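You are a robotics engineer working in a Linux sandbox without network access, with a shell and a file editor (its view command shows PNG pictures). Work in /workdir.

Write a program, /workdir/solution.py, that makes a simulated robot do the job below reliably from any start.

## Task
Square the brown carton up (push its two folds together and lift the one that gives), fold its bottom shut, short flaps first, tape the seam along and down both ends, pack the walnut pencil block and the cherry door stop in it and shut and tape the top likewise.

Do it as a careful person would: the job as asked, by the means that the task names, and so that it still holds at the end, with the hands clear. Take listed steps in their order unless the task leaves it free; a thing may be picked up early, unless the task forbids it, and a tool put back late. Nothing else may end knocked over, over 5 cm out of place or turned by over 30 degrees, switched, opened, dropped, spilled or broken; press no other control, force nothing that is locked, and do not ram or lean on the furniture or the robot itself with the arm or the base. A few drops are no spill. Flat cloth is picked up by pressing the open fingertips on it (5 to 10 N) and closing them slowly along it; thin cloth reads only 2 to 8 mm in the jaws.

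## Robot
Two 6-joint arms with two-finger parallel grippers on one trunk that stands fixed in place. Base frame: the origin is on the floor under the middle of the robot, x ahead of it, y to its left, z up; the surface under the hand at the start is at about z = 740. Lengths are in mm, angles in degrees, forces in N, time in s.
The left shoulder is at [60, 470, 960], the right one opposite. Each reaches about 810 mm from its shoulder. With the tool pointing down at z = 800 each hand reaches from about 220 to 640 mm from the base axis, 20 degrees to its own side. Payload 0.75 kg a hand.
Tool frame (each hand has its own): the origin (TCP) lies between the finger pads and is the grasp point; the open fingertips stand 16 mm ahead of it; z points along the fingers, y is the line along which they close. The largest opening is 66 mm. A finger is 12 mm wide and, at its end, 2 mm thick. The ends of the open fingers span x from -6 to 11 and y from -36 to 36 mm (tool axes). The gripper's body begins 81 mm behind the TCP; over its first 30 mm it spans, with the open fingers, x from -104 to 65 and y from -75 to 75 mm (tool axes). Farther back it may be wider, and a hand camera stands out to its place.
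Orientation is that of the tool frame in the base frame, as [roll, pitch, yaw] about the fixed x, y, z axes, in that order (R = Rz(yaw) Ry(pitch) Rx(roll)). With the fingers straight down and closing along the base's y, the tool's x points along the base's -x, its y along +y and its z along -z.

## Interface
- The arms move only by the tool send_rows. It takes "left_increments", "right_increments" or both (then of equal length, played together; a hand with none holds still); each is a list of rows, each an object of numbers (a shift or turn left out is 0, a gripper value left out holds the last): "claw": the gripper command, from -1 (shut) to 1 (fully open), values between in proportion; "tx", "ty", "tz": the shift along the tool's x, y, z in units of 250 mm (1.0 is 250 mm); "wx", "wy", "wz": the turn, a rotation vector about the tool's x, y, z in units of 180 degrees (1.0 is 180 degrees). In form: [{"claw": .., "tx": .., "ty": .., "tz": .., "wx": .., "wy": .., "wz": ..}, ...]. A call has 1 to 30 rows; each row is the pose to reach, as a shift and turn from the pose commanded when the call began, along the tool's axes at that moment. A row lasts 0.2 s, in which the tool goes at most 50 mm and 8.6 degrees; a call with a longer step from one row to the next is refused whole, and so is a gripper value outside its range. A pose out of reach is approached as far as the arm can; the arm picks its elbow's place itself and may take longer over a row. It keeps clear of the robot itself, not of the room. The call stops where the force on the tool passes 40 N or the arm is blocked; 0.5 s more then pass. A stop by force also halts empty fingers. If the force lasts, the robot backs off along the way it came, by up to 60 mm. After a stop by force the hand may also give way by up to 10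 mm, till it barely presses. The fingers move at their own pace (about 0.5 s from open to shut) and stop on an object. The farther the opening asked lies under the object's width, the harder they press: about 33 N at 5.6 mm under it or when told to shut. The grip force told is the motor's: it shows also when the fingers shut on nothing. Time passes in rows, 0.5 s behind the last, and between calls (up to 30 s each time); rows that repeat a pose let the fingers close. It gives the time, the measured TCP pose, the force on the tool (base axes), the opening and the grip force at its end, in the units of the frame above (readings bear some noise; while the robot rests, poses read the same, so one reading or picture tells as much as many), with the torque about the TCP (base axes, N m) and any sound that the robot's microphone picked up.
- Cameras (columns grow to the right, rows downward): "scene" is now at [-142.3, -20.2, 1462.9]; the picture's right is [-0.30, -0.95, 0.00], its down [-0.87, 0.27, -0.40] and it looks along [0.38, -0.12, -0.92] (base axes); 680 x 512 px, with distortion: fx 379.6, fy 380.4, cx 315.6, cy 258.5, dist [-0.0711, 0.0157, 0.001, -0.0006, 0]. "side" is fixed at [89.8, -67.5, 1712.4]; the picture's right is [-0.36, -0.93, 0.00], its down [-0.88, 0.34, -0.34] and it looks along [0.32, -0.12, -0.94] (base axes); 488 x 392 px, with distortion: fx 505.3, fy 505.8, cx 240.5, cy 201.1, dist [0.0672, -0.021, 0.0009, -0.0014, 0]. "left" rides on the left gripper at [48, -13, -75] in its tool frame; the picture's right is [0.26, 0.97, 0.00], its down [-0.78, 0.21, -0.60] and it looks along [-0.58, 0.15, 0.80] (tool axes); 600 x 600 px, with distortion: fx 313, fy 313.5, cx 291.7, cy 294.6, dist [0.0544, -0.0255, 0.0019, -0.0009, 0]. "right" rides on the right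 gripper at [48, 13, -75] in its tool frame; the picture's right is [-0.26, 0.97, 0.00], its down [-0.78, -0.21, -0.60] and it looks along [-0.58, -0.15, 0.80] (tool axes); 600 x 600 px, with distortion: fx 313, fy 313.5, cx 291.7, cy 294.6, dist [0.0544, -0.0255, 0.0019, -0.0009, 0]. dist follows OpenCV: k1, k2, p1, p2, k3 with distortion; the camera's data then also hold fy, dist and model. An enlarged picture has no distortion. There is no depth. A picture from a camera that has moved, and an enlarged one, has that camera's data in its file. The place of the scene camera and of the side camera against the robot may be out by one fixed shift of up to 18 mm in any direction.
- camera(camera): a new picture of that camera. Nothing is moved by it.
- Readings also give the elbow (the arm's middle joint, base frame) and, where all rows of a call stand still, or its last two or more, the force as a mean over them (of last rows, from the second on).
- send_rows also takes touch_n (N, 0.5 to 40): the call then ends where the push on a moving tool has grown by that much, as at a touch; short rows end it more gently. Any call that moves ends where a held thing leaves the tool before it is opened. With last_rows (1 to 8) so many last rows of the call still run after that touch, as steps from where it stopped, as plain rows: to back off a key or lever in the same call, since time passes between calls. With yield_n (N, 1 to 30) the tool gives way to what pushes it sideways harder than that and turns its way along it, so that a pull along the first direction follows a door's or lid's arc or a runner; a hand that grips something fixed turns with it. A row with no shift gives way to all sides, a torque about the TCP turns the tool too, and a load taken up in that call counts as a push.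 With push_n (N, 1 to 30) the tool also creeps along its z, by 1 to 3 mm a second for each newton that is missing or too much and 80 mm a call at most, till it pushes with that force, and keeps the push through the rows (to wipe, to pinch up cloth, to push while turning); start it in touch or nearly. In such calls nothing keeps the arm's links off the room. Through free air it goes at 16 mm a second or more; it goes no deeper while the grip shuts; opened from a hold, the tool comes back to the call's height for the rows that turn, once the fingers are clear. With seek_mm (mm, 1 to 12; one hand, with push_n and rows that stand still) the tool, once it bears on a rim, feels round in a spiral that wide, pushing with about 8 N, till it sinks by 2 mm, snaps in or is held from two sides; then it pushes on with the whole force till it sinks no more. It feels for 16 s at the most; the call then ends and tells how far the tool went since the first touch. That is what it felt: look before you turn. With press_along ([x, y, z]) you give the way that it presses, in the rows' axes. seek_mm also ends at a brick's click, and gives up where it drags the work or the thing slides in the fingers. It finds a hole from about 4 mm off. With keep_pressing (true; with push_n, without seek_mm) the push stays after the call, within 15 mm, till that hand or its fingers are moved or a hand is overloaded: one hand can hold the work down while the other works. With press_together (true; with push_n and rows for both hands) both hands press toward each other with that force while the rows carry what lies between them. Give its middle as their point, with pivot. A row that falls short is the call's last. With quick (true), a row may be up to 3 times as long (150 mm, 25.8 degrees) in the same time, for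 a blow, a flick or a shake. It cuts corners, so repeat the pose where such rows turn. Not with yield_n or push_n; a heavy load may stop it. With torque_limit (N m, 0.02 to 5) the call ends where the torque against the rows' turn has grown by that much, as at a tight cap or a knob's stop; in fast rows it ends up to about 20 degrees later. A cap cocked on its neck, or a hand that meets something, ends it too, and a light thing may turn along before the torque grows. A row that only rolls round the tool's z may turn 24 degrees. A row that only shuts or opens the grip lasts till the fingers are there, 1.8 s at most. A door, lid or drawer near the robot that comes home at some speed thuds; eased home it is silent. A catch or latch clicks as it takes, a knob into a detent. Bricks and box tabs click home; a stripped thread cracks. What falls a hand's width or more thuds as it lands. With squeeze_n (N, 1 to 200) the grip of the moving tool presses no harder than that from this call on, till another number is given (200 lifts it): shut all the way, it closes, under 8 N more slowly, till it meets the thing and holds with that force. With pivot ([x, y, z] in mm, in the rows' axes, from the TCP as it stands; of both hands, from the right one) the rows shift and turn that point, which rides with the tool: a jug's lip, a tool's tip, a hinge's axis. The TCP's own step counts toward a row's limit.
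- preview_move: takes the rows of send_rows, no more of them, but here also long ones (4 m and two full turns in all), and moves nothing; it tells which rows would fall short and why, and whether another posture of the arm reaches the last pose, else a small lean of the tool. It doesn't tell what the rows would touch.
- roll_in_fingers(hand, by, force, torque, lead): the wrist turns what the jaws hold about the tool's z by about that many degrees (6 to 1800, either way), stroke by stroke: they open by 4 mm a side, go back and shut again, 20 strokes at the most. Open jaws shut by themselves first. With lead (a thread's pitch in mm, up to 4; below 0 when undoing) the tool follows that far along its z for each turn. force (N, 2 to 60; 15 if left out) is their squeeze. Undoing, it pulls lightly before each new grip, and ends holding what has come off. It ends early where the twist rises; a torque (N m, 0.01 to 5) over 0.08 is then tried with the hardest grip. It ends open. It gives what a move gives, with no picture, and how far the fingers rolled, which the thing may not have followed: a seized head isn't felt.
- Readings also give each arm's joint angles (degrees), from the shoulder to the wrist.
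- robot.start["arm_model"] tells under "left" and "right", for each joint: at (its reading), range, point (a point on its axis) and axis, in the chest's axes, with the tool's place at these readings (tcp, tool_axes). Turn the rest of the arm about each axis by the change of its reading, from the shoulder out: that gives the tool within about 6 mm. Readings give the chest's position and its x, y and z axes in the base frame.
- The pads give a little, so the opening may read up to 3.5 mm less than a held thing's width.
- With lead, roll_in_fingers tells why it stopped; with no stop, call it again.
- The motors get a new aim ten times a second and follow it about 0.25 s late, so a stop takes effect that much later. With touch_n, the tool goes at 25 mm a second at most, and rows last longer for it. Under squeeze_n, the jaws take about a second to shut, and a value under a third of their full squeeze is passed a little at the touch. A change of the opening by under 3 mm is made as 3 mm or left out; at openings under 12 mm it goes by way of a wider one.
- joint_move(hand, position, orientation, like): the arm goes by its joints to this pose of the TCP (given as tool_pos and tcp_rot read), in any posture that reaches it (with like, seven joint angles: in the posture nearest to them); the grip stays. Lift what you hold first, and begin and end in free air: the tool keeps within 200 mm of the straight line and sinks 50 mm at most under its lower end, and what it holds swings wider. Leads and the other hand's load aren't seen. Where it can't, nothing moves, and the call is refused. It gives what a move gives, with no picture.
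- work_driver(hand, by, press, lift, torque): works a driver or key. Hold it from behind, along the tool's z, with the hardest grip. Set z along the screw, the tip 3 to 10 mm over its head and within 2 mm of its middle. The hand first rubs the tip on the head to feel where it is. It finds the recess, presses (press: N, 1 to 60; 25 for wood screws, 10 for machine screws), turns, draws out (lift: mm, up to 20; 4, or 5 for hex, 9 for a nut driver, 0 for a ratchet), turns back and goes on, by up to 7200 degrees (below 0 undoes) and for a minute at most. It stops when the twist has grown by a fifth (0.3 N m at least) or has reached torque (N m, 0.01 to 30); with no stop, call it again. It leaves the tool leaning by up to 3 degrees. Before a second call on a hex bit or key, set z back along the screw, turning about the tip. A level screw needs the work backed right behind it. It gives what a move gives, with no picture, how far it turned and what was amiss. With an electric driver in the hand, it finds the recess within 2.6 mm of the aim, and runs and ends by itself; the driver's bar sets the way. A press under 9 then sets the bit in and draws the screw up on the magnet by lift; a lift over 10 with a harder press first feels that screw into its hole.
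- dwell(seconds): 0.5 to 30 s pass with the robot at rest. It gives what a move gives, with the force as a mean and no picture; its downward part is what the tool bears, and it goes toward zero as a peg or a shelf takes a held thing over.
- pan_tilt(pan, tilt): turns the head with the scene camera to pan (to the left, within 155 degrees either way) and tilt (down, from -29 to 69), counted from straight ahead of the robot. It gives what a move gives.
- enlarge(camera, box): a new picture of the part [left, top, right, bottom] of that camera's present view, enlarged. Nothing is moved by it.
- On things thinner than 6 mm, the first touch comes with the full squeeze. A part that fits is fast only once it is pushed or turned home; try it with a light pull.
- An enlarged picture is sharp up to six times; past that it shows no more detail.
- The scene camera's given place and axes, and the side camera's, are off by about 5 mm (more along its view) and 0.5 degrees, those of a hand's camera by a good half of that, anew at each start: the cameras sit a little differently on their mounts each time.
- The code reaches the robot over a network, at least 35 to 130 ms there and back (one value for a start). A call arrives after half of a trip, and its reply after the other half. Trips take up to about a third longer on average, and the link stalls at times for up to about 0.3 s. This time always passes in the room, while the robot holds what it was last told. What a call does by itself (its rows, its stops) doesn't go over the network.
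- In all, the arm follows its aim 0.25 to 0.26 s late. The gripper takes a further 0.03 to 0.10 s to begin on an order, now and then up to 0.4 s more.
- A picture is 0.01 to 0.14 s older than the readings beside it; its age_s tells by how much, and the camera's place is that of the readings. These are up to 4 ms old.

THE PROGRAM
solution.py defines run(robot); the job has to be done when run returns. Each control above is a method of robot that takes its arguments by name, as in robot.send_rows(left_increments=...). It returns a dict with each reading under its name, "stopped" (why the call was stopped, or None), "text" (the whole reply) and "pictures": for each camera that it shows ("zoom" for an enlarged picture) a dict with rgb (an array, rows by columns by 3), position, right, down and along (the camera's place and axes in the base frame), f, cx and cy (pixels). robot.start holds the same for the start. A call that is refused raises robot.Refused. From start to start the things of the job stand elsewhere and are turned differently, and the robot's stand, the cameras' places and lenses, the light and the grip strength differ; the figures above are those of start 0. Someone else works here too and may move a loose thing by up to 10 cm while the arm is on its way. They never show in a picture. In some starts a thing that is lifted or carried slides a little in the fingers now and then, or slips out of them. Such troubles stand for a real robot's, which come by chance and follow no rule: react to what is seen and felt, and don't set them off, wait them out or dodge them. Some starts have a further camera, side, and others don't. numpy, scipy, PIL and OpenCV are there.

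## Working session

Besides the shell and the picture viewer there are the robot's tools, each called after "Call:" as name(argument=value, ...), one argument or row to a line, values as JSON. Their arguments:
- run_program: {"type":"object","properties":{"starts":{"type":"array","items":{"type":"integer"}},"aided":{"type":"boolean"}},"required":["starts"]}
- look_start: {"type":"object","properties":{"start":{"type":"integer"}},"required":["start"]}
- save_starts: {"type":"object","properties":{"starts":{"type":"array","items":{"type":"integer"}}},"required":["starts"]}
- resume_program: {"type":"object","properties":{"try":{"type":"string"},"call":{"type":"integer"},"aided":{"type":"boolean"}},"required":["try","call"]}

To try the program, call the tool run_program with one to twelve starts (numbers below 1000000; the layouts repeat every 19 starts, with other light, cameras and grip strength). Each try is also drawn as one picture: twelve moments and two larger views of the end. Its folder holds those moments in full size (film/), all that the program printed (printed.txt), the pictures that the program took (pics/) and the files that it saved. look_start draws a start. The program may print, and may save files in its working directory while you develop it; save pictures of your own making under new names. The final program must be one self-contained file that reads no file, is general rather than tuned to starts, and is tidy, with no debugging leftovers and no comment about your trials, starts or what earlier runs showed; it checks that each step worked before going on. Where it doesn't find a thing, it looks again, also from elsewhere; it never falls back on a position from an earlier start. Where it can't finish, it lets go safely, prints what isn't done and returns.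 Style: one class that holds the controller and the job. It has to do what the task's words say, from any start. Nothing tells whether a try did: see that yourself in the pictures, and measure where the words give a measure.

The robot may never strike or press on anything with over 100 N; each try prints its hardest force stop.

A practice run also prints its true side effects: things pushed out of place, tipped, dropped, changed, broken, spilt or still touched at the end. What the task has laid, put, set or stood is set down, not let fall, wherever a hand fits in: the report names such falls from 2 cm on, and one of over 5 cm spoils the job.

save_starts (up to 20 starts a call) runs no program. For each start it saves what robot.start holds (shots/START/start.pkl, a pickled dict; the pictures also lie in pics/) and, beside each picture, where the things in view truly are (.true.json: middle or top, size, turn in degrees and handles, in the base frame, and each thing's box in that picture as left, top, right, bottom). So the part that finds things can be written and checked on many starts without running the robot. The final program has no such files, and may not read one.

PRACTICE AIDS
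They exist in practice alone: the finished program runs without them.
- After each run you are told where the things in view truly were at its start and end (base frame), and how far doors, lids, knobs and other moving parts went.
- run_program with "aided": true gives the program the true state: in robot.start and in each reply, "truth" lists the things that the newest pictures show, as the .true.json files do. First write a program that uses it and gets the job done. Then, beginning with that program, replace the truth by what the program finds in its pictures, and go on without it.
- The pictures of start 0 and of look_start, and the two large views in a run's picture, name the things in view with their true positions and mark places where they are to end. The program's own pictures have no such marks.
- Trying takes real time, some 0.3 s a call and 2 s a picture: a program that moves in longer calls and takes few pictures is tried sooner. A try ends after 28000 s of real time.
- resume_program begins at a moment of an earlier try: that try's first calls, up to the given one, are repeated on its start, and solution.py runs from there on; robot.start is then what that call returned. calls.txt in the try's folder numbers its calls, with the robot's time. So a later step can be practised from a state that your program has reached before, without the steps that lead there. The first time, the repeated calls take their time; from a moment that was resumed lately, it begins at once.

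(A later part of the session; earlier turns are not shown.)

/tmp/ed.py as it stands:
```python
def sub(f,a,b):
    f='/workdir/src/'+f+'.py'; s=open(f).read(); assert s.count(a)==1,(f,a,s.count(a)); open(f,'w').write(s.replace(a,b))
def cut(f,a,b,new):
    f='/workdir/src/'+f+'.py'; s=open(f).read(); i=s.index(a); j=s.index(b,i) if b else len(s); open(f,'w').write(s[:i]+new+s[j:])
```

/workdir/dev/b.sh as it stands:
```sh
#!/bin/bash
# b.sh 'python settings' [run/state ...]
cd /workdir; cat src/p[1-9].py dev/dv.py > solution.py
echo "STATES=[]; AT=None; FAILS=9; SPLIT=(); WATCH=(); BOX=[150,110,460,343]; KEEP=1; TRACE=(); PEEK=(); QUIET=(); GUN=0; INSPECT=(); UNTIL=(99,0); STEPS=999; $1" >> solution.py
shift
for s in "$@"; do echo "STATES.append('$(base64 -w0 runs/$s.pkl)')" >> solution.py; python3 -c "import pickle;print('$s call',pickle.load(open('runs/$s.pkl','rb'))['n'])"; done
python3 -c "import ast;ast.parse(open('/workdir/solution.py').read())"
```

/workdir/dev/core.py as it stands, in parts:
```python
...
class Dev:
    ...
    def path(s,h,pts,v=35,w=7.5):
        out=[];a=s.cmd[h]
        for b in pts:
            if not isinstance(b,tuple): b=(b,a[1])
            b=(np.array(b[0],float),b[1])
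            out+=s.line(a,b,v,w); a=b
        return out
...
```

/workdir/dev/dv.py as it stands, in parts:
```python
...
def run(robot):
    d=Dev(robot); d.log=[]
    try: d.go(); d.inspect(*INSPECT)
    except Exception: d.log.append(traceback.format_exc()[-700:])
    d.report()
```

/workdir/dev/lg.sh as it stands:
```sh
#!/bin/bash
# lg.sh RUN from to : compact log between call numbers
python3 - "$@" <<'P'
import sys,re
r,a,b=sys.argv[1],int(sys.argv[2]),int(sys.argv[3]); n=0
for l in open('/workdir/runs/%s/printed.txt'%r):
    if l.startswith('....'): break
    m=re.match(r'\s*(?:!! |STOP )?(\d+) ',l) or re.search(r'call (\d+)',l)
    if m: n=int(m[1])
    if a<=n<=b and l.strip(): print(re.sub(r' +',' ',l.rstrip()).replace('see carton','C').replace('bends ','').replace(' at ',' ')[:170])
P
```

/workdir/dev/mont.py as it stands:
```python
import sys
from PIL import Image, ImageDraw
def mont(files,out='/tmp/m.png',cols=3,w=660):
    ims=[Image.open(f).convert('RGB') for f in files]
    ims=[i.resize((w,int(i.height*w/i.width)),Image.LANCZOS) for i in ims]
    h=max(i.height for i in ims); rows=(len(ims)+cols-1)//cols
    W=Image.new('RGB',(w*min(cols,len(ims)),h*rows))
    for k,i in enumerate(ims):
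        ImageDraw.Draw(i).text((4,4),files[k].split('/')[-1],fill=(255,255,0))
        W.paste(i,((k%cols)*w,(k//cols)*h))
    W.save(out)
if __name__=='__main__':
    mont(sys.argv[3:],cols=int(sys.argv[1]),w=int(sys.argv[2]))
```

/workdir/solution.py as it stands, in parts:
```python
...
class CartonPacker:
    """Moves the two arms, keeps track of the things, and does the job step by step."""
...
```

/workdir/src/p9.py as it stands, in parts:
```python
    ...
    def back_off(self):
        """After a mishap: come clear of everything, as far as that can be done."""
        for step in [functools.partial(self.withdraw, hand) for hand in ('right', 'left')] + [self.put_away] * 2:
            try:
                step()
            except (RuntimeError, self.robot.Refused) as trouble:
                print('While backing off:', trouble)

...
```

Call:
resume_program(
  try="101_start151",
  call=383,
  aided=true,
)

```text
start 151: the program ran to its end; ended at 845 s after 22 calls; force stops 0; side effects: order back bottom is still touched; order front bottom is still touched; picture: runs/112_start151/film.png
truly, at the start (base frame, mm): brown carton middle [405.0, -165.0, 742.0], turned -94.0 degrees; walnut pencil block middle [480.0, 151.0, 759.0], turned -35.0 degrees; brown carton inside top [360.0, -162.0, 818.0], turned -94.0 degrees; cherry door stop middle [310.0, 54.0, 757.0], turned 175.0 degrees; brown carton left bottom flap middle [322.0, -129.0, 748.0], turned to 0.0 degrees (shut 90.0, open 0.0); brown carton front bottom flap middle [316.0, -159.0, 742.0], turned to 0.0 degrees (shut 90.0, open 0.0); brown carton left wall middle [407.0, -135.0, 748.0], turned to 2.0 degrees (shut 90.0, open 0.0); brown carton back bottom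 flap middle [306.0, -308.0, 751.0], turned to 0.0 degrees (shut 90.0, open 0.0); brown carton back wall middle [395.0, -314.0, 751.0], turned to 178.0 degrees (shut 90.0, open 0.0); brown carton left top flap middle [492.0, -140.0, 748.0], turned to 0.0 degrees (shut 90.0, open 0.0); brown carton front top flap middle [494.0, -171.0, 742.0], turned to 0.0 degrees (shut 90.0, open 0.0); brown carton back top flap middle [484.0, -320.0, 751.0], turned to 0.0 degrees (shut 90.0, open 0.0)
truly, at the end (base frame, mm): brown carton middle [324.0, -141.0, 866.0], turned -94.0 degrees; walnut pencil block middle [480.0, 151.0, 759.0], turned -35.0 degrees; brown carton inside top [401.0, -147.0, 911.0], turned -94.0 degrees; cherry door stop middle [310.0, 54.0, 757.0], turned 175.0 degrees; brown carton left bottom flap middle [405.0, -80.0, 913.0], turned to 90.0 degrees (shut 90.0, open 0.0); brown carton left wall middle [409.0, -42.0, 866.0], turned to 88.6 degrees (shut 90.0, open 0.0); brown carton front bottom flap middle [362.0, -144.0, 917.0], turned to 90.3 degrees (shut 90.0, open 0.0); brown carton back bottom flap middle [439.0, -153.0, 917.0], turned to 90.3 degrees (shut 90.0, open 0.0); brown carton back wall middle [477.0, -156.0, 866.0], turned to 91.4 degrees (shut 90.0, open 0.0); brown carton left top flap middle [409.0, -42.0, 781.0], turned to 0.0 degrees (shut 90.0, open 0.0); brown carton right bottom flap middle [396.0, -217.0, 913.0], turned to 90.0 degrees (shut 90.0, open 0.0); brown carton front top flap middle [324.0, -141.0, 778.0], turned to 0.1 degrees (shut 90.0, open 0.0); brown carton back top flap middle [476.0, -156.0, 778.0], turned to 2.0 degrees (shut 90.0, open 0.0); brown carton right wall middle [393.0, -255.0, 866.0], turned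 to 88.6 degrees (shut 90.0, open 0.0); brown carton right top flap middle [392.0, -255.0, 782.0], turned to -0.1 degrees (shut 90.0, open 0.0); red tape gun middle [409.0, -361.0, 827.0], turned -109.0 degrees
truly, parts that move: brown carton left bottom flap turns from 90 (shut) to 0 (open) degrees: 0 at the start, 0 to 137.8 on the way, 90 at the end; brown carton front bottom flap turns from 90 (shut) to 0 (open) degrees: 0 at the start, -1.5 to 90.3 on the way, 90.3 at the end; brown carton left wall turns from 90 (shut) to 0 (open) degrees: 2 at the start, 2 to 135 on the way, 88.6 at the end; brown carton back bottom flap turns from 90 (shut) to 0 (open) degrees: 0 at the start, -13.7 to 90.4 on the way, 90.3 at the end; brown carton back wall turns from 90 (shut) to 0 (open) degrees: 178 at the start, 45 to 178 on the way, 91.4 at the end; brown carton left top flap turns from 90 (shut) to 0 (open) degrees: 0 at the start, 0 to 0.1 on the way, 0 at the end; brown carton front top flap turns from 90 (shut) to 0 (open) degrees: 0 at the start, -0.7 to 3 on the way, 0.1 at the end; brown carton back top flap turns from 90 (shut) to 0 (open) degrees: 0 at the start, -0.5 to 8.2 on the way, 2 at the end
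 -108 err [-5,0,-1] 0 tilt 89/90
  324 see tape gun 0.56 at [402,-361,826] yaw -107 err [-7,0,-1] 1 tilt 89/90
SHORT 326 take_gun right  row 13 (row 13: joint 6 at its end (1 is at the shoulder); short by 2.0 mm and 5.0 degrees)
SHORT 327 take_gun right  row 1 (row 1: joint 6 at its end (1 is at the shoulder); short by 1.0 mm and 5.0 degrees)
SHORT 328 take_gun right  row 1 (row 1: joint 6 at its end (1 is at the shoulder); short by 1.0 mm and 5.0 degrees)
SHORT 329 take_gun right  row 1 (row 1: joint 6 at its end (1 is at the shoulder); short by 2.0 mm and 5.0 degrees)
SHORT 330 take_gun right  row 1 (row 1: joint 6 at its end (1 is at the shoulder); short by 1.0 mm and 5.0 degrees)
  335 see tape gun 0.56 at [402,-361,826] yaw -107 err [-7,0,-1] 1 tilt 89/90
    337 pick:4 R[217,-569,912] o[-193,-236,42] F[1,0,1] w60.2 [409,-361,827] y-109 t90
    342 pick:6 R[217,-573,912] o[-194,-239,41] F[-2,1,-1] w0.0 [409,-361,827] y-109 t90
!! 343 7_3 the right hand missed its hold take_gun:1709 lay_gun_flat:1694 pick:1636 [89,90,90,90,90,0,2,0,0]



....................................................................................................................................................................................................................................................................................................................................................................................................................................................................................................................................................................................................................................................................................................................................................................................................................................................................................................................................................................................................................................................................................................................................................................................................................................................................................................................................................
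!! 343 7_3 the right hand missed its hold take_gun:1709 lay_gun_flat:1694 pick:1636 [89,90,90,90,90,0,2,0,0]
== end at (7, 0) call 343 t 845
```

```bash
cd /workdir; dev/lg.sh 112_start151 380 470 | head -40; python3 dev/mont.py 4 400 $(ls runs/112_start151/p0*.jpg | head -8)
```

```text
(no output)
```

View /tmp/m.png

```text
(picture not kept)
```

```bash
cd /workdir; dev/b.sh "TRACE=('take_gun',); PEEK=('lay_gun_flat','pick'); SPLIT=(); STEPS=1; FAILS=0; WATCH=('tape gun',); BOX=[300,130,620,370]" 101_start151/s_7_3c
```

```text
101_start151/s_7_3c call 383
```

Call:
resume_program(
  try="101_start151",
  call=383,
  aided=true,
)

```text
start 151: the program ran to its end; ended at 875 s after 34 calls; force stops 0; side effects: order back bottom is still touched; order front bottom is still touched; order gun is still touched; picture: runs/113_start151/film.png
truly, at the start (base frame, mm): brown carton middle [405.0, -165.0, 742.0], turned -94.0 degrees; walnut pencil block middle [480.0, 151.0, 759.0], turned -35.0 degrees; brown carton inside top [360.0, -162.0, 818.0], turned -94.0 degrees; cherry door stop middle [310.0, 54.0, 757.0], turned 175.0 degrees; brown carton left bottom flap middle [322.0, -129.0, 748.0], turned to 0.0 degrees (shut 90.0, open 0.0); brown carton front bottom flap middle [316.0, -159.0, 742.0], turned to 0.0 degrees (shut 90.0, open 0.0); brown carton left wall middle [407.0, -135.0, 748.0], turned to 2.0 degrees (shut 90.0, open 0.0); brown carton back bottom flap middle [306.0, -308.0, 751.0], turned to 0.0 degrees (shut 90.0, open 0.0); brown carton back wall middle [395.0, -314.0, 751.0], turned to 178.0 degrees (shut 90.0, open 0.0); brown carton left top flap middle [492.0, -140.0, 748.0], turned to 0.0 degrees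 (shut 90.0, open 0.0); brown carton front top flap middle [494.0, -171.0, 742.0], turned to 0.0 degrees (shut 90.0, open 0.0); brown carton back top flap middle [484.0, -320.0, 751.0], turned to 0.0 degrees (shut 90.0, open 0.0)
truly, at the end (base frame, mm): brown carton middle [324.0, -141.0, 866.0], turned -94.0 degrees; walnut pencil block middle [480.0, 151.0, 759.0], turned -35.0 degrees; brown carton inside top [401.0, -147.0, 911.0], turned -94.0 degrees; cherry door stop middle [310.0, 54.0, 757.0], turned 175.0 degrees; brown carton left bottom flap middle [405.0, -80.0, 913.0], turned to 90.0 degrees (shut 90.0, open 0.0); brown carton left wall middle [409.0, -42.0, 866.0], turned to 88.6 degrees (shut 90.0, open 0.0); brown carton front bottom flap middle [362.0, -144.0, 917.0], turned to 90.3 degrees (shut 90.0, open 0.0); brown carton back bottom flap middle [439.0, -153.0, 917.0], turned to 90.3 degrees (shut 90.0, open 0.0); red tape gun middle [526.0, -603.0, 923.0], turned -8.0 degrees; brown carton back wall middle [477.0, -156.0, 866.0], turned to 91.4 degrees (shut 90.0, open 0.0); brown carton left top flap middle [409.0, -42.0, 781.0], turned to 0.0 degrees (shut 90.0, open 0.0); brown carton right bottom flap middle [396.0, -217.0, 913.0], turned to 90.0 degrees (shut 90.0, open 0.0); brown carton front top flap middle [324.0, -141.0, 778.0], turned to 0.1 degrees (shut 90.0, open 0.0); brown carton right wall middle [393.0, -255.0, 866.0], turned to 88.6 degrees (shut 90.0, open 0.0); brown carton right top flap middle [392.0, -255.0, 782.0], turned to -0.1 degrees (shut 90.0, open 0.0); carton leaflet middle [695.0, -230.0, 873.0], turned -90.0 degrees
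truly, parts that move: brown carton left bottom flap turns from 90 (shut) to 0 (open) degrees: 0 at the start, 0 to 90 on the way, 90 at the end; brown carton front bottom flap turns from 90 (shut) to 0 (open) degrees: 0 at the start, 0 to 90.3 on the way, 90.3 at the end; brown carton left wall turns from 90 (shut) to 0 (open) degrees: 2 at the start, 2 to 88.6 on the way, 88.6 at the end; brown carton back bottom flap turns from 90 (shut) to 0 (open) degrees: 0 at the start, 0 to 90.3 on the way, 90.3 at the end; brown carton back wall turns from 90 (shut) to 0 (open) degrees: 178 at the start, 91.4 to 178 on the way, 91.4 at the end; brown carton left top flap turns from 90 (shut) to 0 (open) degrees: 0 at the start, 0 to 0.1 on the way, 0 at the end; brown carton front top flap turns from 90 (shut) to 0 (open) degrees: 0 at the start, 0 to 0.1 on the way, 0.1 at the end; brown carton back top flap turns from 90 (shut) to 0 (open) degrees: 0 at the start, 0 to 0 on the way, 0 at the end
r [-5,-1,-1] 0 tilt 89/90
    393 pick:4 R[414,-330,870] o[0,1,0] F[0,0,2] w60.2 [409,-361,827] y-109 t90
    395 pick:6 R[414,-330,870] o[1,1,0] F[0,0,6] w33.8 [409,-361,827] y-109 t90
    398 lay_gun_flat:5 R[530,-612,770] o[0,-2,-1] F[-1,1,0] w33.8 [398,-558,814] y-4 t35
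    400 lay_gun_flat:7 R[348,-562,841] o[2,1,2] F[0,0,0] w56.0 [397,-559,806] y-3 t32
    402 lay_gun_flat:8 R[305,-606,900] o[3,0,2] F[0,0,-2] w55.9 [378,-575,769] y-9 t0
  404 see tape gun 0.17 FAIL at [400,-564,768] yaw 0 err [22,11,-1] 9 tilt 0/0
  405 search tape gun 0.83 at [374,-578,768] yaw -8 err [-4,-3,-1] 0 tilt 0/0
  406 see tape gun 0.70 at [373,-577,768] yaw -7 err [-5,-2,-1] 1 tilt 0/0
  408 see tape gun 0.71 at [373,-577,768] yaw -7 err [-5,-2,-1] 1 tilt 0/0
    410 pick:4 R[289,-583,758] o[2,0,0] F[1,-1,1] w55.9 [378,-575,769] y-9 t0
    414 pick:6 R[286,-584,759] o[-1,-1,1] F[2,-2,1] w21.9 [377,-576,769] y-8 t0
    416 take_gun:17 R[533,-652,787] o[-9,-1,-8] F[-4,1,-6] w21.9 
  417 held 0.67 at [524,-600,925] yaw -9 err [-2,3,2] -1 tilt 79/79 in tool [-5,18,100] [1,-92,1] pivot 88 across -5 dip 79 roller [541,-653,786]
== 7_4 tape_half call 417 t 874 cpu 12



....................................................................................................................................................................................................................................................................................................................................................................................................................................................................................................................................................................................................................................................................................................................................................................................................................................................................................................................................................................................................................................................................................................................................................................................................................................................................................................................................................

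== end at (7, 4) call 417 t 874
```

```bash
cd /workdir; dev/lg.sh 113_start151 380 470 | head -40; python3 dev/mont.py 4 400 $(ls runs/113_start151/p0*.jpg | head -8)
```

```text
== 7_3 take_gun call 383 t 814 cpu 1
 384 see tape gun 0.04 FAIL [365,-435,768] yaw -4 err [-44,-74,-59] -75 tilt 0/90
 385 search tape gun FAIL
 385 search tape gun 0.75 [405,-361,826] yaw -108 err [-4,0,-1] 0 tilt 89/90
 386 see tape gun 0.55 [404,-359,826] yaw -109 err [-5,2,-1] 0 tilt 89/90
 391 see tape gun 0.53 [404,-362,826] yaw -109 err [-5,-1,-1] 0 tilt 89/90
 393 pick:4 R[414,-330,870] o[0,1,0] F[0,0,2] w60.2 [409,-361,827] y-109 t90
 395 pick:6 R[414,-330,870] o[1,1,0] F[0,0,6] w33.8 [409,-361,827] y-109 t90
 398 lay_gun_flat:5 R[530,-612,770] o[0,-2,-1] F[-1,1,0] w33.8 [398,-558,814] y-4 t35
 400 lay_gun_flat:7 R[348,-562,841] o[2,1,2] F[0,0,0] w56.0 [397,-559,806] y-3 t32
 402 lay_gun_flat:8 R[305,-606,900] o[3,0,2] F[0,0,-2] w55.9 [378,-575,769] y-9 t0
 404 see tape gun 0.17 FAIL [400,-564,768] yaw 0 err [22,11,-1] 9 tilt 0/0
 405 search tape gun 0.83 [374,-578,768] yaw -8 err [-4,-3,-1] 0 tilt 0/0
 406 see tape gun 0.70 [373,-577,768] yaw -7 err [-5,-2,-1] 1 tilt 0/0
 408 see tape gun 0.71 [373,-577,768] yaw -7 err [-5,-2,-1] 1 tilt 0/0
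 410 pick:4 R[289,-583,758] o[2,0,0] F[1,-1,1] w55.9 [378,-575,769] y-9 t0
 414 pick:6 R[286,-584,759] o[-1,-1,1] F[2,-2,1] w21.9 [377,-576,769] y-8 t0
 416 take_gun:17 R[533,-652,787] o[-9,-1,-8] F[-4,1,-6] w21.9
 417 held 0.67 [524,-600,925] yaw -9 err [-2,3,2] -1 tilt 79/79 in tool [-5,18,100] [1,-92,1] pivot 88 across -5 dip 79 roller [541,-653,786]
== 7_4 tape_half call 417 t 874 cpu 12
```

View /tmp/m.png

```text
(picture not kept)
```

```bash
cd /workdir; cat > /tmp/e.py <<'E'
import sys; sys.path.insert(0,'/tmp')
from ed import *
sub('p9',"""        for step in [functools.partial(self.withdraw, hand) for hand in ('right', 'left')] + [self.put_away] * 2:
""","""        steps = [functools.partial(self.withdraw, hand) for hand in ('right', 'left')] + [self.put_away] * 2
        for step in steps + [functools.partial(self.find, 'tape gun')] * self.gun_out:
""")
sub('p9','"""After a mishap: come clear of everything, as far as that can be done."""','"""After a mishap: come clear of everything, as far as that can be done, and see where the gun has got to."""')
E
python3 /tmp/e.py; sed -n 45,62p dev/dr.py | cut -c1-220; timeout 500 python3 dev/dr.py '[0,5,11,16]' 2>&1 | cut -c1-260 | tail -12
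```

```text
                    if v<(LIM*2 if kk in('arm','things','body') else LIM): s.worst[(key,h[0],kk)]=min(v,s.worst.get((key,h[0],kk),99))
        s.push.update(push or {})
CART=0; LIM=5
if __name__=='__main__':
    exec(sys.argv[2] if len(sys.argv)>2 else '')
    allw={}
    for n in eval(sys.argv[1]):
        d=Dry(n); t0=time.time(); out=[]
        try:
            for words,*steps in d.plan():
                for st in steps:
                    st(); nm=getattr(st,'func',st).__name__
                    if nm in('bring_near','stand_up','roll_over'): out.append(ii(middle_of(d.things['carton'])[:2]))
        except RuntimeError as e:
            tb=traceback.extract_tb(e.__traceback__); out.append('FAIL %s %s'%(e,['%s:%d'%(t.name,t.lineno) for t in tb[1:]]))
        print(n,'%.0fs rows %d'%(time.time()-t0,d.rows),*out,*[l for l in d.log if l!='rt'])
        for k,v in d.worst.items(): allw.setdefault(k,[]).append((round(v),n))
    for k,v in allw.items(): print(*k,len(v),sorted(v)[:4])
lean_over:31 l body 3 [(7, 0), (7, 5), (7, 11)]
unbrace:4 l body 3 [(7, 0), (7, 5), (7, 11)]
tape_half:18 r arm 3 [(6, 0), (6, 5), (6, 11)]
tape_half:20 r arm 3 [(6, 0), (6, 5), (6, 11)]
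tape_half:22 r arm 3 [(8, 0), (8, 5), (8, 11)]
swivel:24 l joint 3 [(4, 0), (4, 5), (4, 11)]
lower_in:11 r things 3 [(4, 0), (4, 5), (4, 11)]
lower_in:13 r things 3 [(7, 0), (7, 5), (7, 11)]
swivel:26 r joint 3 [(4, 0), (4, 5), (4, 11)]
swivel:27 r joint 3 [(4, 0), (4, 5), (4, 11)]
tape_half:14 r joint 2 [(2, 11), (3, 5)]
pick:2 r joint 1 [(5, 11)]
```

```bash
cd /workdir; ls; ls src dev; wc -l src/*.py; cat dev/b.sh; cat dev/lg.sh; tail -80 src/p9.py
```

```text
dev
pics
runs
shots
solution.py
src
start0
dev:
a1.py
a2.py
a3.py
a4.py
a5.py
a6.py
a7.py
b.sh
b1.py
b2.py
b3.py
b4.py
b5.py
b6.py
b7.py
c1.py
c2.py
core.py
dr.py
dry.py
ds.py
dv.py
e1.py
e10.py
e11.py
e12.py
e13.py
e14.py
e15.py
e16.py
e17.py
e18.py
e19.py
e2.py
e20.py
e21.py
e22.py
e23.py
e24.py
e25.py
e26.py
e27.py
e28.py
e29.py
e3.py
e30.py
e31.py
e32.py
e33.py
e34.py
e35.py
e36.py
e37.py
e38.py
e39.py
e4.py
e40.py
e41.py
e42.py
e43.py
e5.py
e6.py
e7.py
e8.py
e9.py
edge.pkl
ex1.py
f1.py
f2.py
fitk.py
g1.py
g2.py
gl.sh
gt.py
h1.py
h2.py
h3.py
it.py
lay.pkl
lay.py
lg.sh
m.sh
mk.sh
mont.py
nt.py
pt.py
r1.py
r2.py
r3.py
rect.py
st.py
t1.py
te.py
toolview.py
vis.py
vt.py
x1.py

src:
p1.py
p2.py
p3.py
p4.py
p5.py
p6.py
p7.py
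p9.py
   221 src/p1.py
   370 src/p2.py
   335 src/p3.py
   179 src/p4.py
   342 src/p5.py
   400 src/p6.py
   167 src/p7.py
    69 src/p9.py
  2083 total
#!/bin/bash
# b.sh 'python settings' [run/state ...]
cd /workdir; cat src/p[1-9].py dev/dv.py > solution.py
echo "STATES=[]; AT=None; FAILS=9; SPLIT=(); WATCH=(); BOX=[150,110,460,343]; KEEP=1; TRACE=(); PEEK=(); QUIET=(); GUN=0; INSPECT=(); UNTIL=(99,0); STEPS=999; $1" >> solution.py
shift
for s in "$@"; do echo "STATES.append('$(base64 -w0 runs/$s.pkl)')" >> solution.py; python3 -c "import pickle;print('$s call',pickle.load(open('runs/$s.pkl','rb'))['n'])"; done
python3 -c "import ast;ast.parse(open('/workdir/solution.py').read())"
#!/bin/bash
# lg.sh RUN from to : compact log between call numbers
python3 - "$@" <<'P'
import sys,re
r,a,b=sys.argv[1],int(sys.argv[2]),int(sys.argv[3]); n=0
for l in open('/workdir/runs/%s/printed.txt'%r):
    if l.startswith('....'): break
    m=re.match(r'\s*(?:!! |STOP )?(\d+) ',l) or re.search(r'call (\d+)',l)
    if m: n=int(m[1])
    if a<=n<=b and l.strip(): print(re.sub(r' +',' ',l.rstrip()).replace('see carton','C').replace('bends ','').replace(' at ',' ')[:170])
P

    # ------------------------------------------------------------ the job

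    def withdraw(self, hand):
        """Take a hand away from what it touches; what it holds, it keeps."""
        shut, wider = not self.held[hand] and not self.opening[hand], 26 if self.width(hand) > .8 else 10
        self.follow({hand: [self.joints(hand)] * 3}, {hand: np.zeros(3)}, {hand: self.width(hand) + wider} if shut else None)
        start = self.aim(hand)
        if self.clearances(hand, [self.goal[hand]], self.obstacles(hand))[0] < CLEARANCE:
            ways = [[start, shifted(start, up * UP - back * start[1][:, 2])] for back, up in ((70, 10), (50, 50), (0, 80), (40, 130), (30, 0))]
            tracks = [tracks[hand] for tracks in (self.tracks({hand: way}, 12) for way in ways) if tracks]
            if tracks:
                self.follow({hand: max(tracks, key=lambda track: np.minimum(self.clearances(hand, track, self.obstacles(hand)), 30).mean())})

    def put_away(self):
        """Set down what the hands hold, and take them clear."""
        if self.holds('right') == 'tape gun':
            self.put_gun_back()
        for hand in HANDS:
            if self.held[hand]:
                self.set_down(hand, self.taken_at[hand])
        self.park()

    def back_off(self):
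        """After a mishap: come clear of everything, as far as that can be done, and see where the gun has got to."""
        steps = [functools.partial(self.withdraw, hand) for hand in ('right', 'left')] + [self.put_away] * 2
        for step in steps + [functools.partial(self.find, 'tape gun')] * self.gun_out:
            try:
                step()
            except (RuntimeError, self.robot.Refused) as trouble:
                print('While backing off:', trouble)

    def plan(self):
        """The stages of the job. Each step first looks at what is left to do, so a stage can be begun again."""
        def sealing(end):
            tape = (self.shut_long_flaps, self.take_gun, self.tape_half)
            return [('fold the short %s flaps' % end, self.crease_short_flaps, self.fold_short_flaps),
                    ('shut the %s and tape half of it' % end, self.fold_near_flap, self.fold_far_flap, *tape),
                    ('put the gun back and check the tape', self.return_gun, self.mend_tail),
                    ('tape the other half of the %s' % end, self.face_untaped_end, *tape),
                    ('put the gun back and check the tape', self.return_gun, self.mend_tail)]

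        return [('find the things', self.survey),
                ('calibrate the arms roughly', functools.partial(self.calibrate, 4)),
                ('bring the carton within reach', self.bring_near),
                ('calibrate the arms', functools.partial(self.calibrate, 8)),
                ('square the carton up', self.pop_open, self.square),
                ('stand the carton on its top', self.stand_up),
                *sealing('bottom'),
                ('turn the carton over', self.roll_over, self.stand_up),
                ('pack the pencil block and the door stop', self.pack),
                *sealing('top'),
                ('leave the top sealed', functools.partial(self.check_seam, 'left', 'right'))]

    def run(self):
        stages = self.plan()
        for k, (words, *steps) in enumerate(stages):
            for _ in range(ATTEMPTS):
                try:
                    for step in steps:
                        step()
                    break
                except (RuntimeError, self.robot.Refused) as trouble:
                    print('Trying to %s: %s' % (words, trouble))
                    self.back_off()
            else:
                print('Not done: ' + '; '.join(stage[0] for stage in stages[k:]))
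                return
        print('The carton is packed and taped.')
```

```bash
cd /workdir; cat dev/dv.py; cat > dev/clean.sh <<'E'
#!/bin/bash
cd /workdir; cat src/p[1-9].py > solution.py
printf '\n\ndef run(robot):\n    CartonPacker(robot).run()\n' >> solution.py
python3 -c "import ast;ast.parse(open('/workdir/solution.py').read())"
E
chmod +x dev/clean.sh; dev/b.sh "FAILS=9"
```

```text
import pickle, base64, traceback, time
from PIL import Image
np.set_printoptions(precision=1,suppress=True,linewidth=220)
TRUE={'carton':'brown carton','pencil block':'walnut pencil block','door stop':'cherry door stop','tape gun':'red tape gun','leaflet':'carton leaflet'}
FL=['brown carton left wall']+['brown carton %s %s flap'%(w,e) for e in('bottom','top') for w in('front','back','left','right')]
def ii(v): return str(np.rint(np.asarray(v,float)).astype(int).tolist()).replace(' ','')
class Pk(pickle.Pickler):
    def reducer_override(s,o):
        return (str,('fn',)) if o is shaded_wood else NotImplemented
def dump(o,f): Pk(f).dump(o); f.close()
class Dev(CartonPacker):
    def __init__(s,robot):
        s.n=0; s.truth={}; s.at=(0,0); s.rgb=None; s.k=0
        super().__init__(robot)
        if STATES:
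            s.__dict__.update(min((pickle.loads(base64.b64decode(t)) for t in STATES),key=lambda d:abs(d['reading']['clock']-robot.start['clock']))); s.at=AT or s.at
    def call(s,control,**a):
        s.n+=1; old=s.sounds; r=super().call(control,**a)
        if s.sounds!=old and old[-30:]!=s.sounds[-30:]: print('   ',s.n,s.sounds[len(old):][:80])
        for o in r.get('truth') or []: s.truth[o['name']]=dict(o,n=s.n)
        if control in('camera','enlarge'): s.rgb=r['pictures']['zoom' if control=='enlarge' else a['camera']]['rgb']
        for l in r.get('text','').splitlines():
            if 'out of reach' in l: print('SHORT',s.n,getattr(s,'step_name',''),l[:5],l[l.find('can:')+4:][:110])
        if r.get('stopped'): print('STOP',s.n,r['stopped'])
        return r
    def view(s,*a,**k):
        v=super().view(*a,**k); v['rgb']=s.rgb; return v
    def overlay(s,v,th,name):
        im=v['rgb'].copy(); p=probe(v,lambda x,_:(th,s.camera_pose(v)),np.zeros(1),np.ones((1,1)))
        if p:
            for uv,t,h in zip(p['pixels'],p['along'],polish([p],np.zeros(1),1.5)[2]):
                a,b=[tuple(((uv+k*t)*16).astype(int).tolist()) for k in(-2,2)]; cv2.line(im,a,b,(0,255,255) if h>.3 else (255,0,255),1,cv2.LINE_AA,4)
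        cv2.putText(im,name,(5,20),0,.6,(255,255,0),2); Image.fromarray(im).save('v%s.jpg'%name,quality=88)
    def fitted(s,views,thing,spread):
        r=super().fitted(views,thing,spread); s.last=(views,)+r; return r
    def err(s,th):
        T=s.truth; name=th['name']; t=T.get(TRUE[name])
        if name=='carton':
            P=part_poses(th); e=[P[k][0]-T['brown carton %s wall'%w]['centre'] for k,w in((1,'back'),(2,'left'),(3,'right')) if T.get('brown carton %s wall'%w,{}).get('n',-9)>=s.n-2]
            return 'at %s yaw %d bends %s true %s err %s'%(ii(middle_of(th)),heading(th['pose'][1][:,0]),ii(th['bends']),s.angles(),' '.join(map(ii,e[-2:])))
        return 'at %s yaw %d'%(ii(th['pose'][0]),heading(th['pose'][1][:,0]))+(' err %s %d tilt %d/%d'%(ii(th['pose'][0]-t['centre']),wrap(heading(th['pose'][1][:,0])-t['yaw'],180),math.degrees(math.acos(np.clip(th['pose'][1][2,2],-1,1))),t['tilt']) if t and t['n']>=s.n-2 else '')
    def brief(s):
        if not WATCH: return s.angles()
        return ' '.join('%s y%d t%d'%(ii(t['centre']),t['yaw'],t.get('tilt',0)) for w in WATCH for t in [s.truth.get(TRUE.get(w,w))] if t and t['n']>=s.n)
    def angles(s): return '['+','.join(str(round(s.truth[k]['now'])) if k in s.truth and s.truth[k]['n']>=s.n-2 else '?' for k in FL)+']'
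    def see(s,name,*a,**k):
        guess=s.things[name]; ok=super().see(name,*a,**k); views,th,m=s.last
        if KEEP and (k.get('flaps',0)>5 or not ok): dump(dict(views=[dict(v,log=None) for v in views],guess=guess,k=k,errors=s.errors,true=s.angles()),open('k%04d.pkl'%s.n,'wb'))
        print('  %d see %s %.2f%s'%(s.n,name,m,'' if ok else ' FAIL'),s.err(th))
        for v in views: s.overlay(v,th,'%04d%s'%(s.n,v['camera'][0]))
        return ok
    def search(s,guesses,reach,turns,view,**k):
        ok=super().search(guesses,reach,turns,view,**k); name=guesses[0]['name']
        print('  %d search %s %s'%(s.n,name,'%.2f '%s.fitted([view],s.things[name],s.slack(s.things[name],.1,.1,.1,.1))[1]+s.err(s.things[name]) if ok else 'FAIL'))
        if view['camera']!='scene' or not ok:
            dump(dict(views=[dict(view,log=None)],guesses=guesses,errors=s.errors,things=s.things),open('q%04d.pkl'%s.n,'wb')); s.overlay(view,s.things[name] if ok else guesses[0],'%04d%s'%(s.n,view['camera'][0]))
        return ok
    def see_gun(s,*a):
        F=s.fitted; best=[]
        def fitted(*b): r=F(*b); best.append((b[0],)+r); return r
        s.fitted=fitted
        try: super().see_gun(*a)
        finally:
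            del s.fitted; s.last=max(best,key=lambda b:b[2])
            th=s.last[1]; print('  %d held %.2f'%(s.n,s.last[2]),s.err(th),'in tool',ii(s.held['right'][1][0]),ii(turn_of(s.held['right'][1][1])),'pivot %d'%s.gun_pivot(),'across %d'%compose(invert(s.held['right'][1]),(PADS,np.eye(3)))[0][2],'dip %d'%math.degrees(math.asin(-th['pose'][1][2,0])),'roller',ii(compose(th['pose'],(ROLLER,np.eye(3)))[0]))
            for v in s.last[0]: s.overlay(v,th,'%04d%s'%(s.n,v['camera'][0]))
    def shows_tape(s,view,line,across):
        ok=super().shows_tape(view,line,across); px=project(view['lens'],s.camera_pose(view),line+np.outer((-9,9,-50,50),across)[:,None]); y=sample(view['log'],px)[...,2]
        print('  %d tape %s %s %s'%(s.n,view['camera'],ok,ii(100*(np.percentile(y,[10,90],axis=1).T-np.median(y[2:])).ravel()))); im=view['rgb'].copy()
        for q in px.reshape(-1,2): cv2.circle(im,tuple(np.rint(q).astype(int).tolist()),1,(0,0,255),-1)
        Image.fromarray(im).save('t%04d%s.jpg'%(s.n,view['camera'][0]),quality=88); return ok
    def calibrate(s,c):
        super().calibrate(c); print('  cal',s.errors[:15],s.errors[15:30],s.errors[30:]); print('  ',s.err(s.things['carton']))
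    def follow(s,tracks,push=None,opening=None):
        super().follow(tracks,push,opening)
        if s.step_name in TRACE and sys._getframe(1).f_code.co_name not in('settle',)+(() if 'travel' in PEEK else ('travel',)):
            f=sys._getframe(1)
            while f.f_code.co_name in('move','nudge','bear','grip','relax','press','grasp'): f=f.f_back
            if f.f_code.co_name in QUIET: return
            if GUN and s.holds('right')=='tape gun':
                h=s.held['right']
                try: s.see_gun('right','scene')
                except RuntimeError: pass
                s.held['right']=h
            if PEEK and f.f_code.co_name in PEEK:
                s.call('enlarge',camera='scene',box=BOX); Image.fromarray(s.rgb).save('p%04d.jpg'%s.n,quality=88)
            print('    %d %s:%d'%(s.n,f.f_code.co_name,f.f_lineno-f.f_code.co_firstlineno),*['%s%s o%s F%s w%.1f'%(h[0].upper(),ii(s.tip(h,s.pose(h))),ii(s.overshoot(h)),ii(s.reading[h+'_ft_force']),s.width(h)) for h in tracks],s.brief() if PEEK and f.f_code.co_name in PEEK else '')
    def move(s,step=12,push=None,opening=None,**ways):
        if sys._getframe(1).f_code.co_name in SPLIT and all(isinstance(w,list) for w in ways.values()):
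            for k in range(max(map(len,ways.values()))):
                super().move(step,push,opening,**{h:w[k] for h,w in ways.items()})
        else: super().move(step,push,opening,**ways)
    def save(s,tag):
        d={k:v for k,v in s.__dict__.items() if k not in('robot','rgb','last')}; d['reading']={k:v for k,v in s.reading.items() if k not in('pictures','truth')}
        if s.overview: d['overview']=dict(s.overview,rgb=None,log=np.zeros(s.overview['log'].shape[:2]+(0,)))
        dump(d,open('s_%s.pkl'%tag,'wb'))
    def go(s):
        fails=done=0
        for i,(words,*steps) in enumerate(s.plan()):
            for attempt in range(ATTEMPTS):
                try:
                    for j,step in enumerate(steps):
                        if (i,j)<s.at: continue
                        s.at=(i,j); s.step_name=getattr(step,'func',step).__name__; s.save('%d_%d%s'%(i,j,'abcdefgh'[attempt].strip('a'))); print('== %d_%d %s call %d t %.0f cpu %.0f'%(i,j,s.step_name,s.n,s.reading['clock'],time.process_time()))
                        done+=1
                        if (i,j)>=UNTIL or done>STEPS: return
                        step()
                    break
                except (RuntimeError,s.robot.Refused) as e:
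                    s.call('camera',camera='scene'); Image.fromarray(s.rgb).save('fail%04d.jpg'%s.n); fails+=1
                    s.log.append('!! %d %d_%d %s %s %s'%(s.n,i,j,str(e)[:90],' '.join('%s:%d'%(t.name,t.lineno) for t in traceback.extract_tb(e.__traceback__)[1:4]),s.angles())); print(s.log[-1])
                    s.at=(i,0); s.save('fail%d'%s.n)
                    if fails>FAILS: return
                    s.step_name='back_off'; s.back_off()
            else: return
        s.at=(99,0); s.save('end')
    def inspect(s,*hands):
        for h in hands:
            f=mouth(s.things['carton']); m=middle_of(s.things['carton']); out=f[h]['out']; R=pointing(heading(-out),30)
            s.travel(h,tip_at(m+(LONG+70)*out+75*UP,R),FULL_OPENING,False); s.call('camera',camera=h); Image.fromarray(s.rgb).save('wall%04d.jpg'%s.n,quality=90); s.park(h)
    def report(s):
        print('\n'*3+'.'*1300); print(*s.log,sep='\n'); print('== end at',s.at,'call',s.n,'t %.0f'%s.reading['clock'])
import sys
def run(robot):
    d=Dev(robot); d.log=[]
    try: d.go(); d.inspect(*INSPECT)
    except Exception: d.log.append(traceback.format_exc()[-700:])
    d.report()
```

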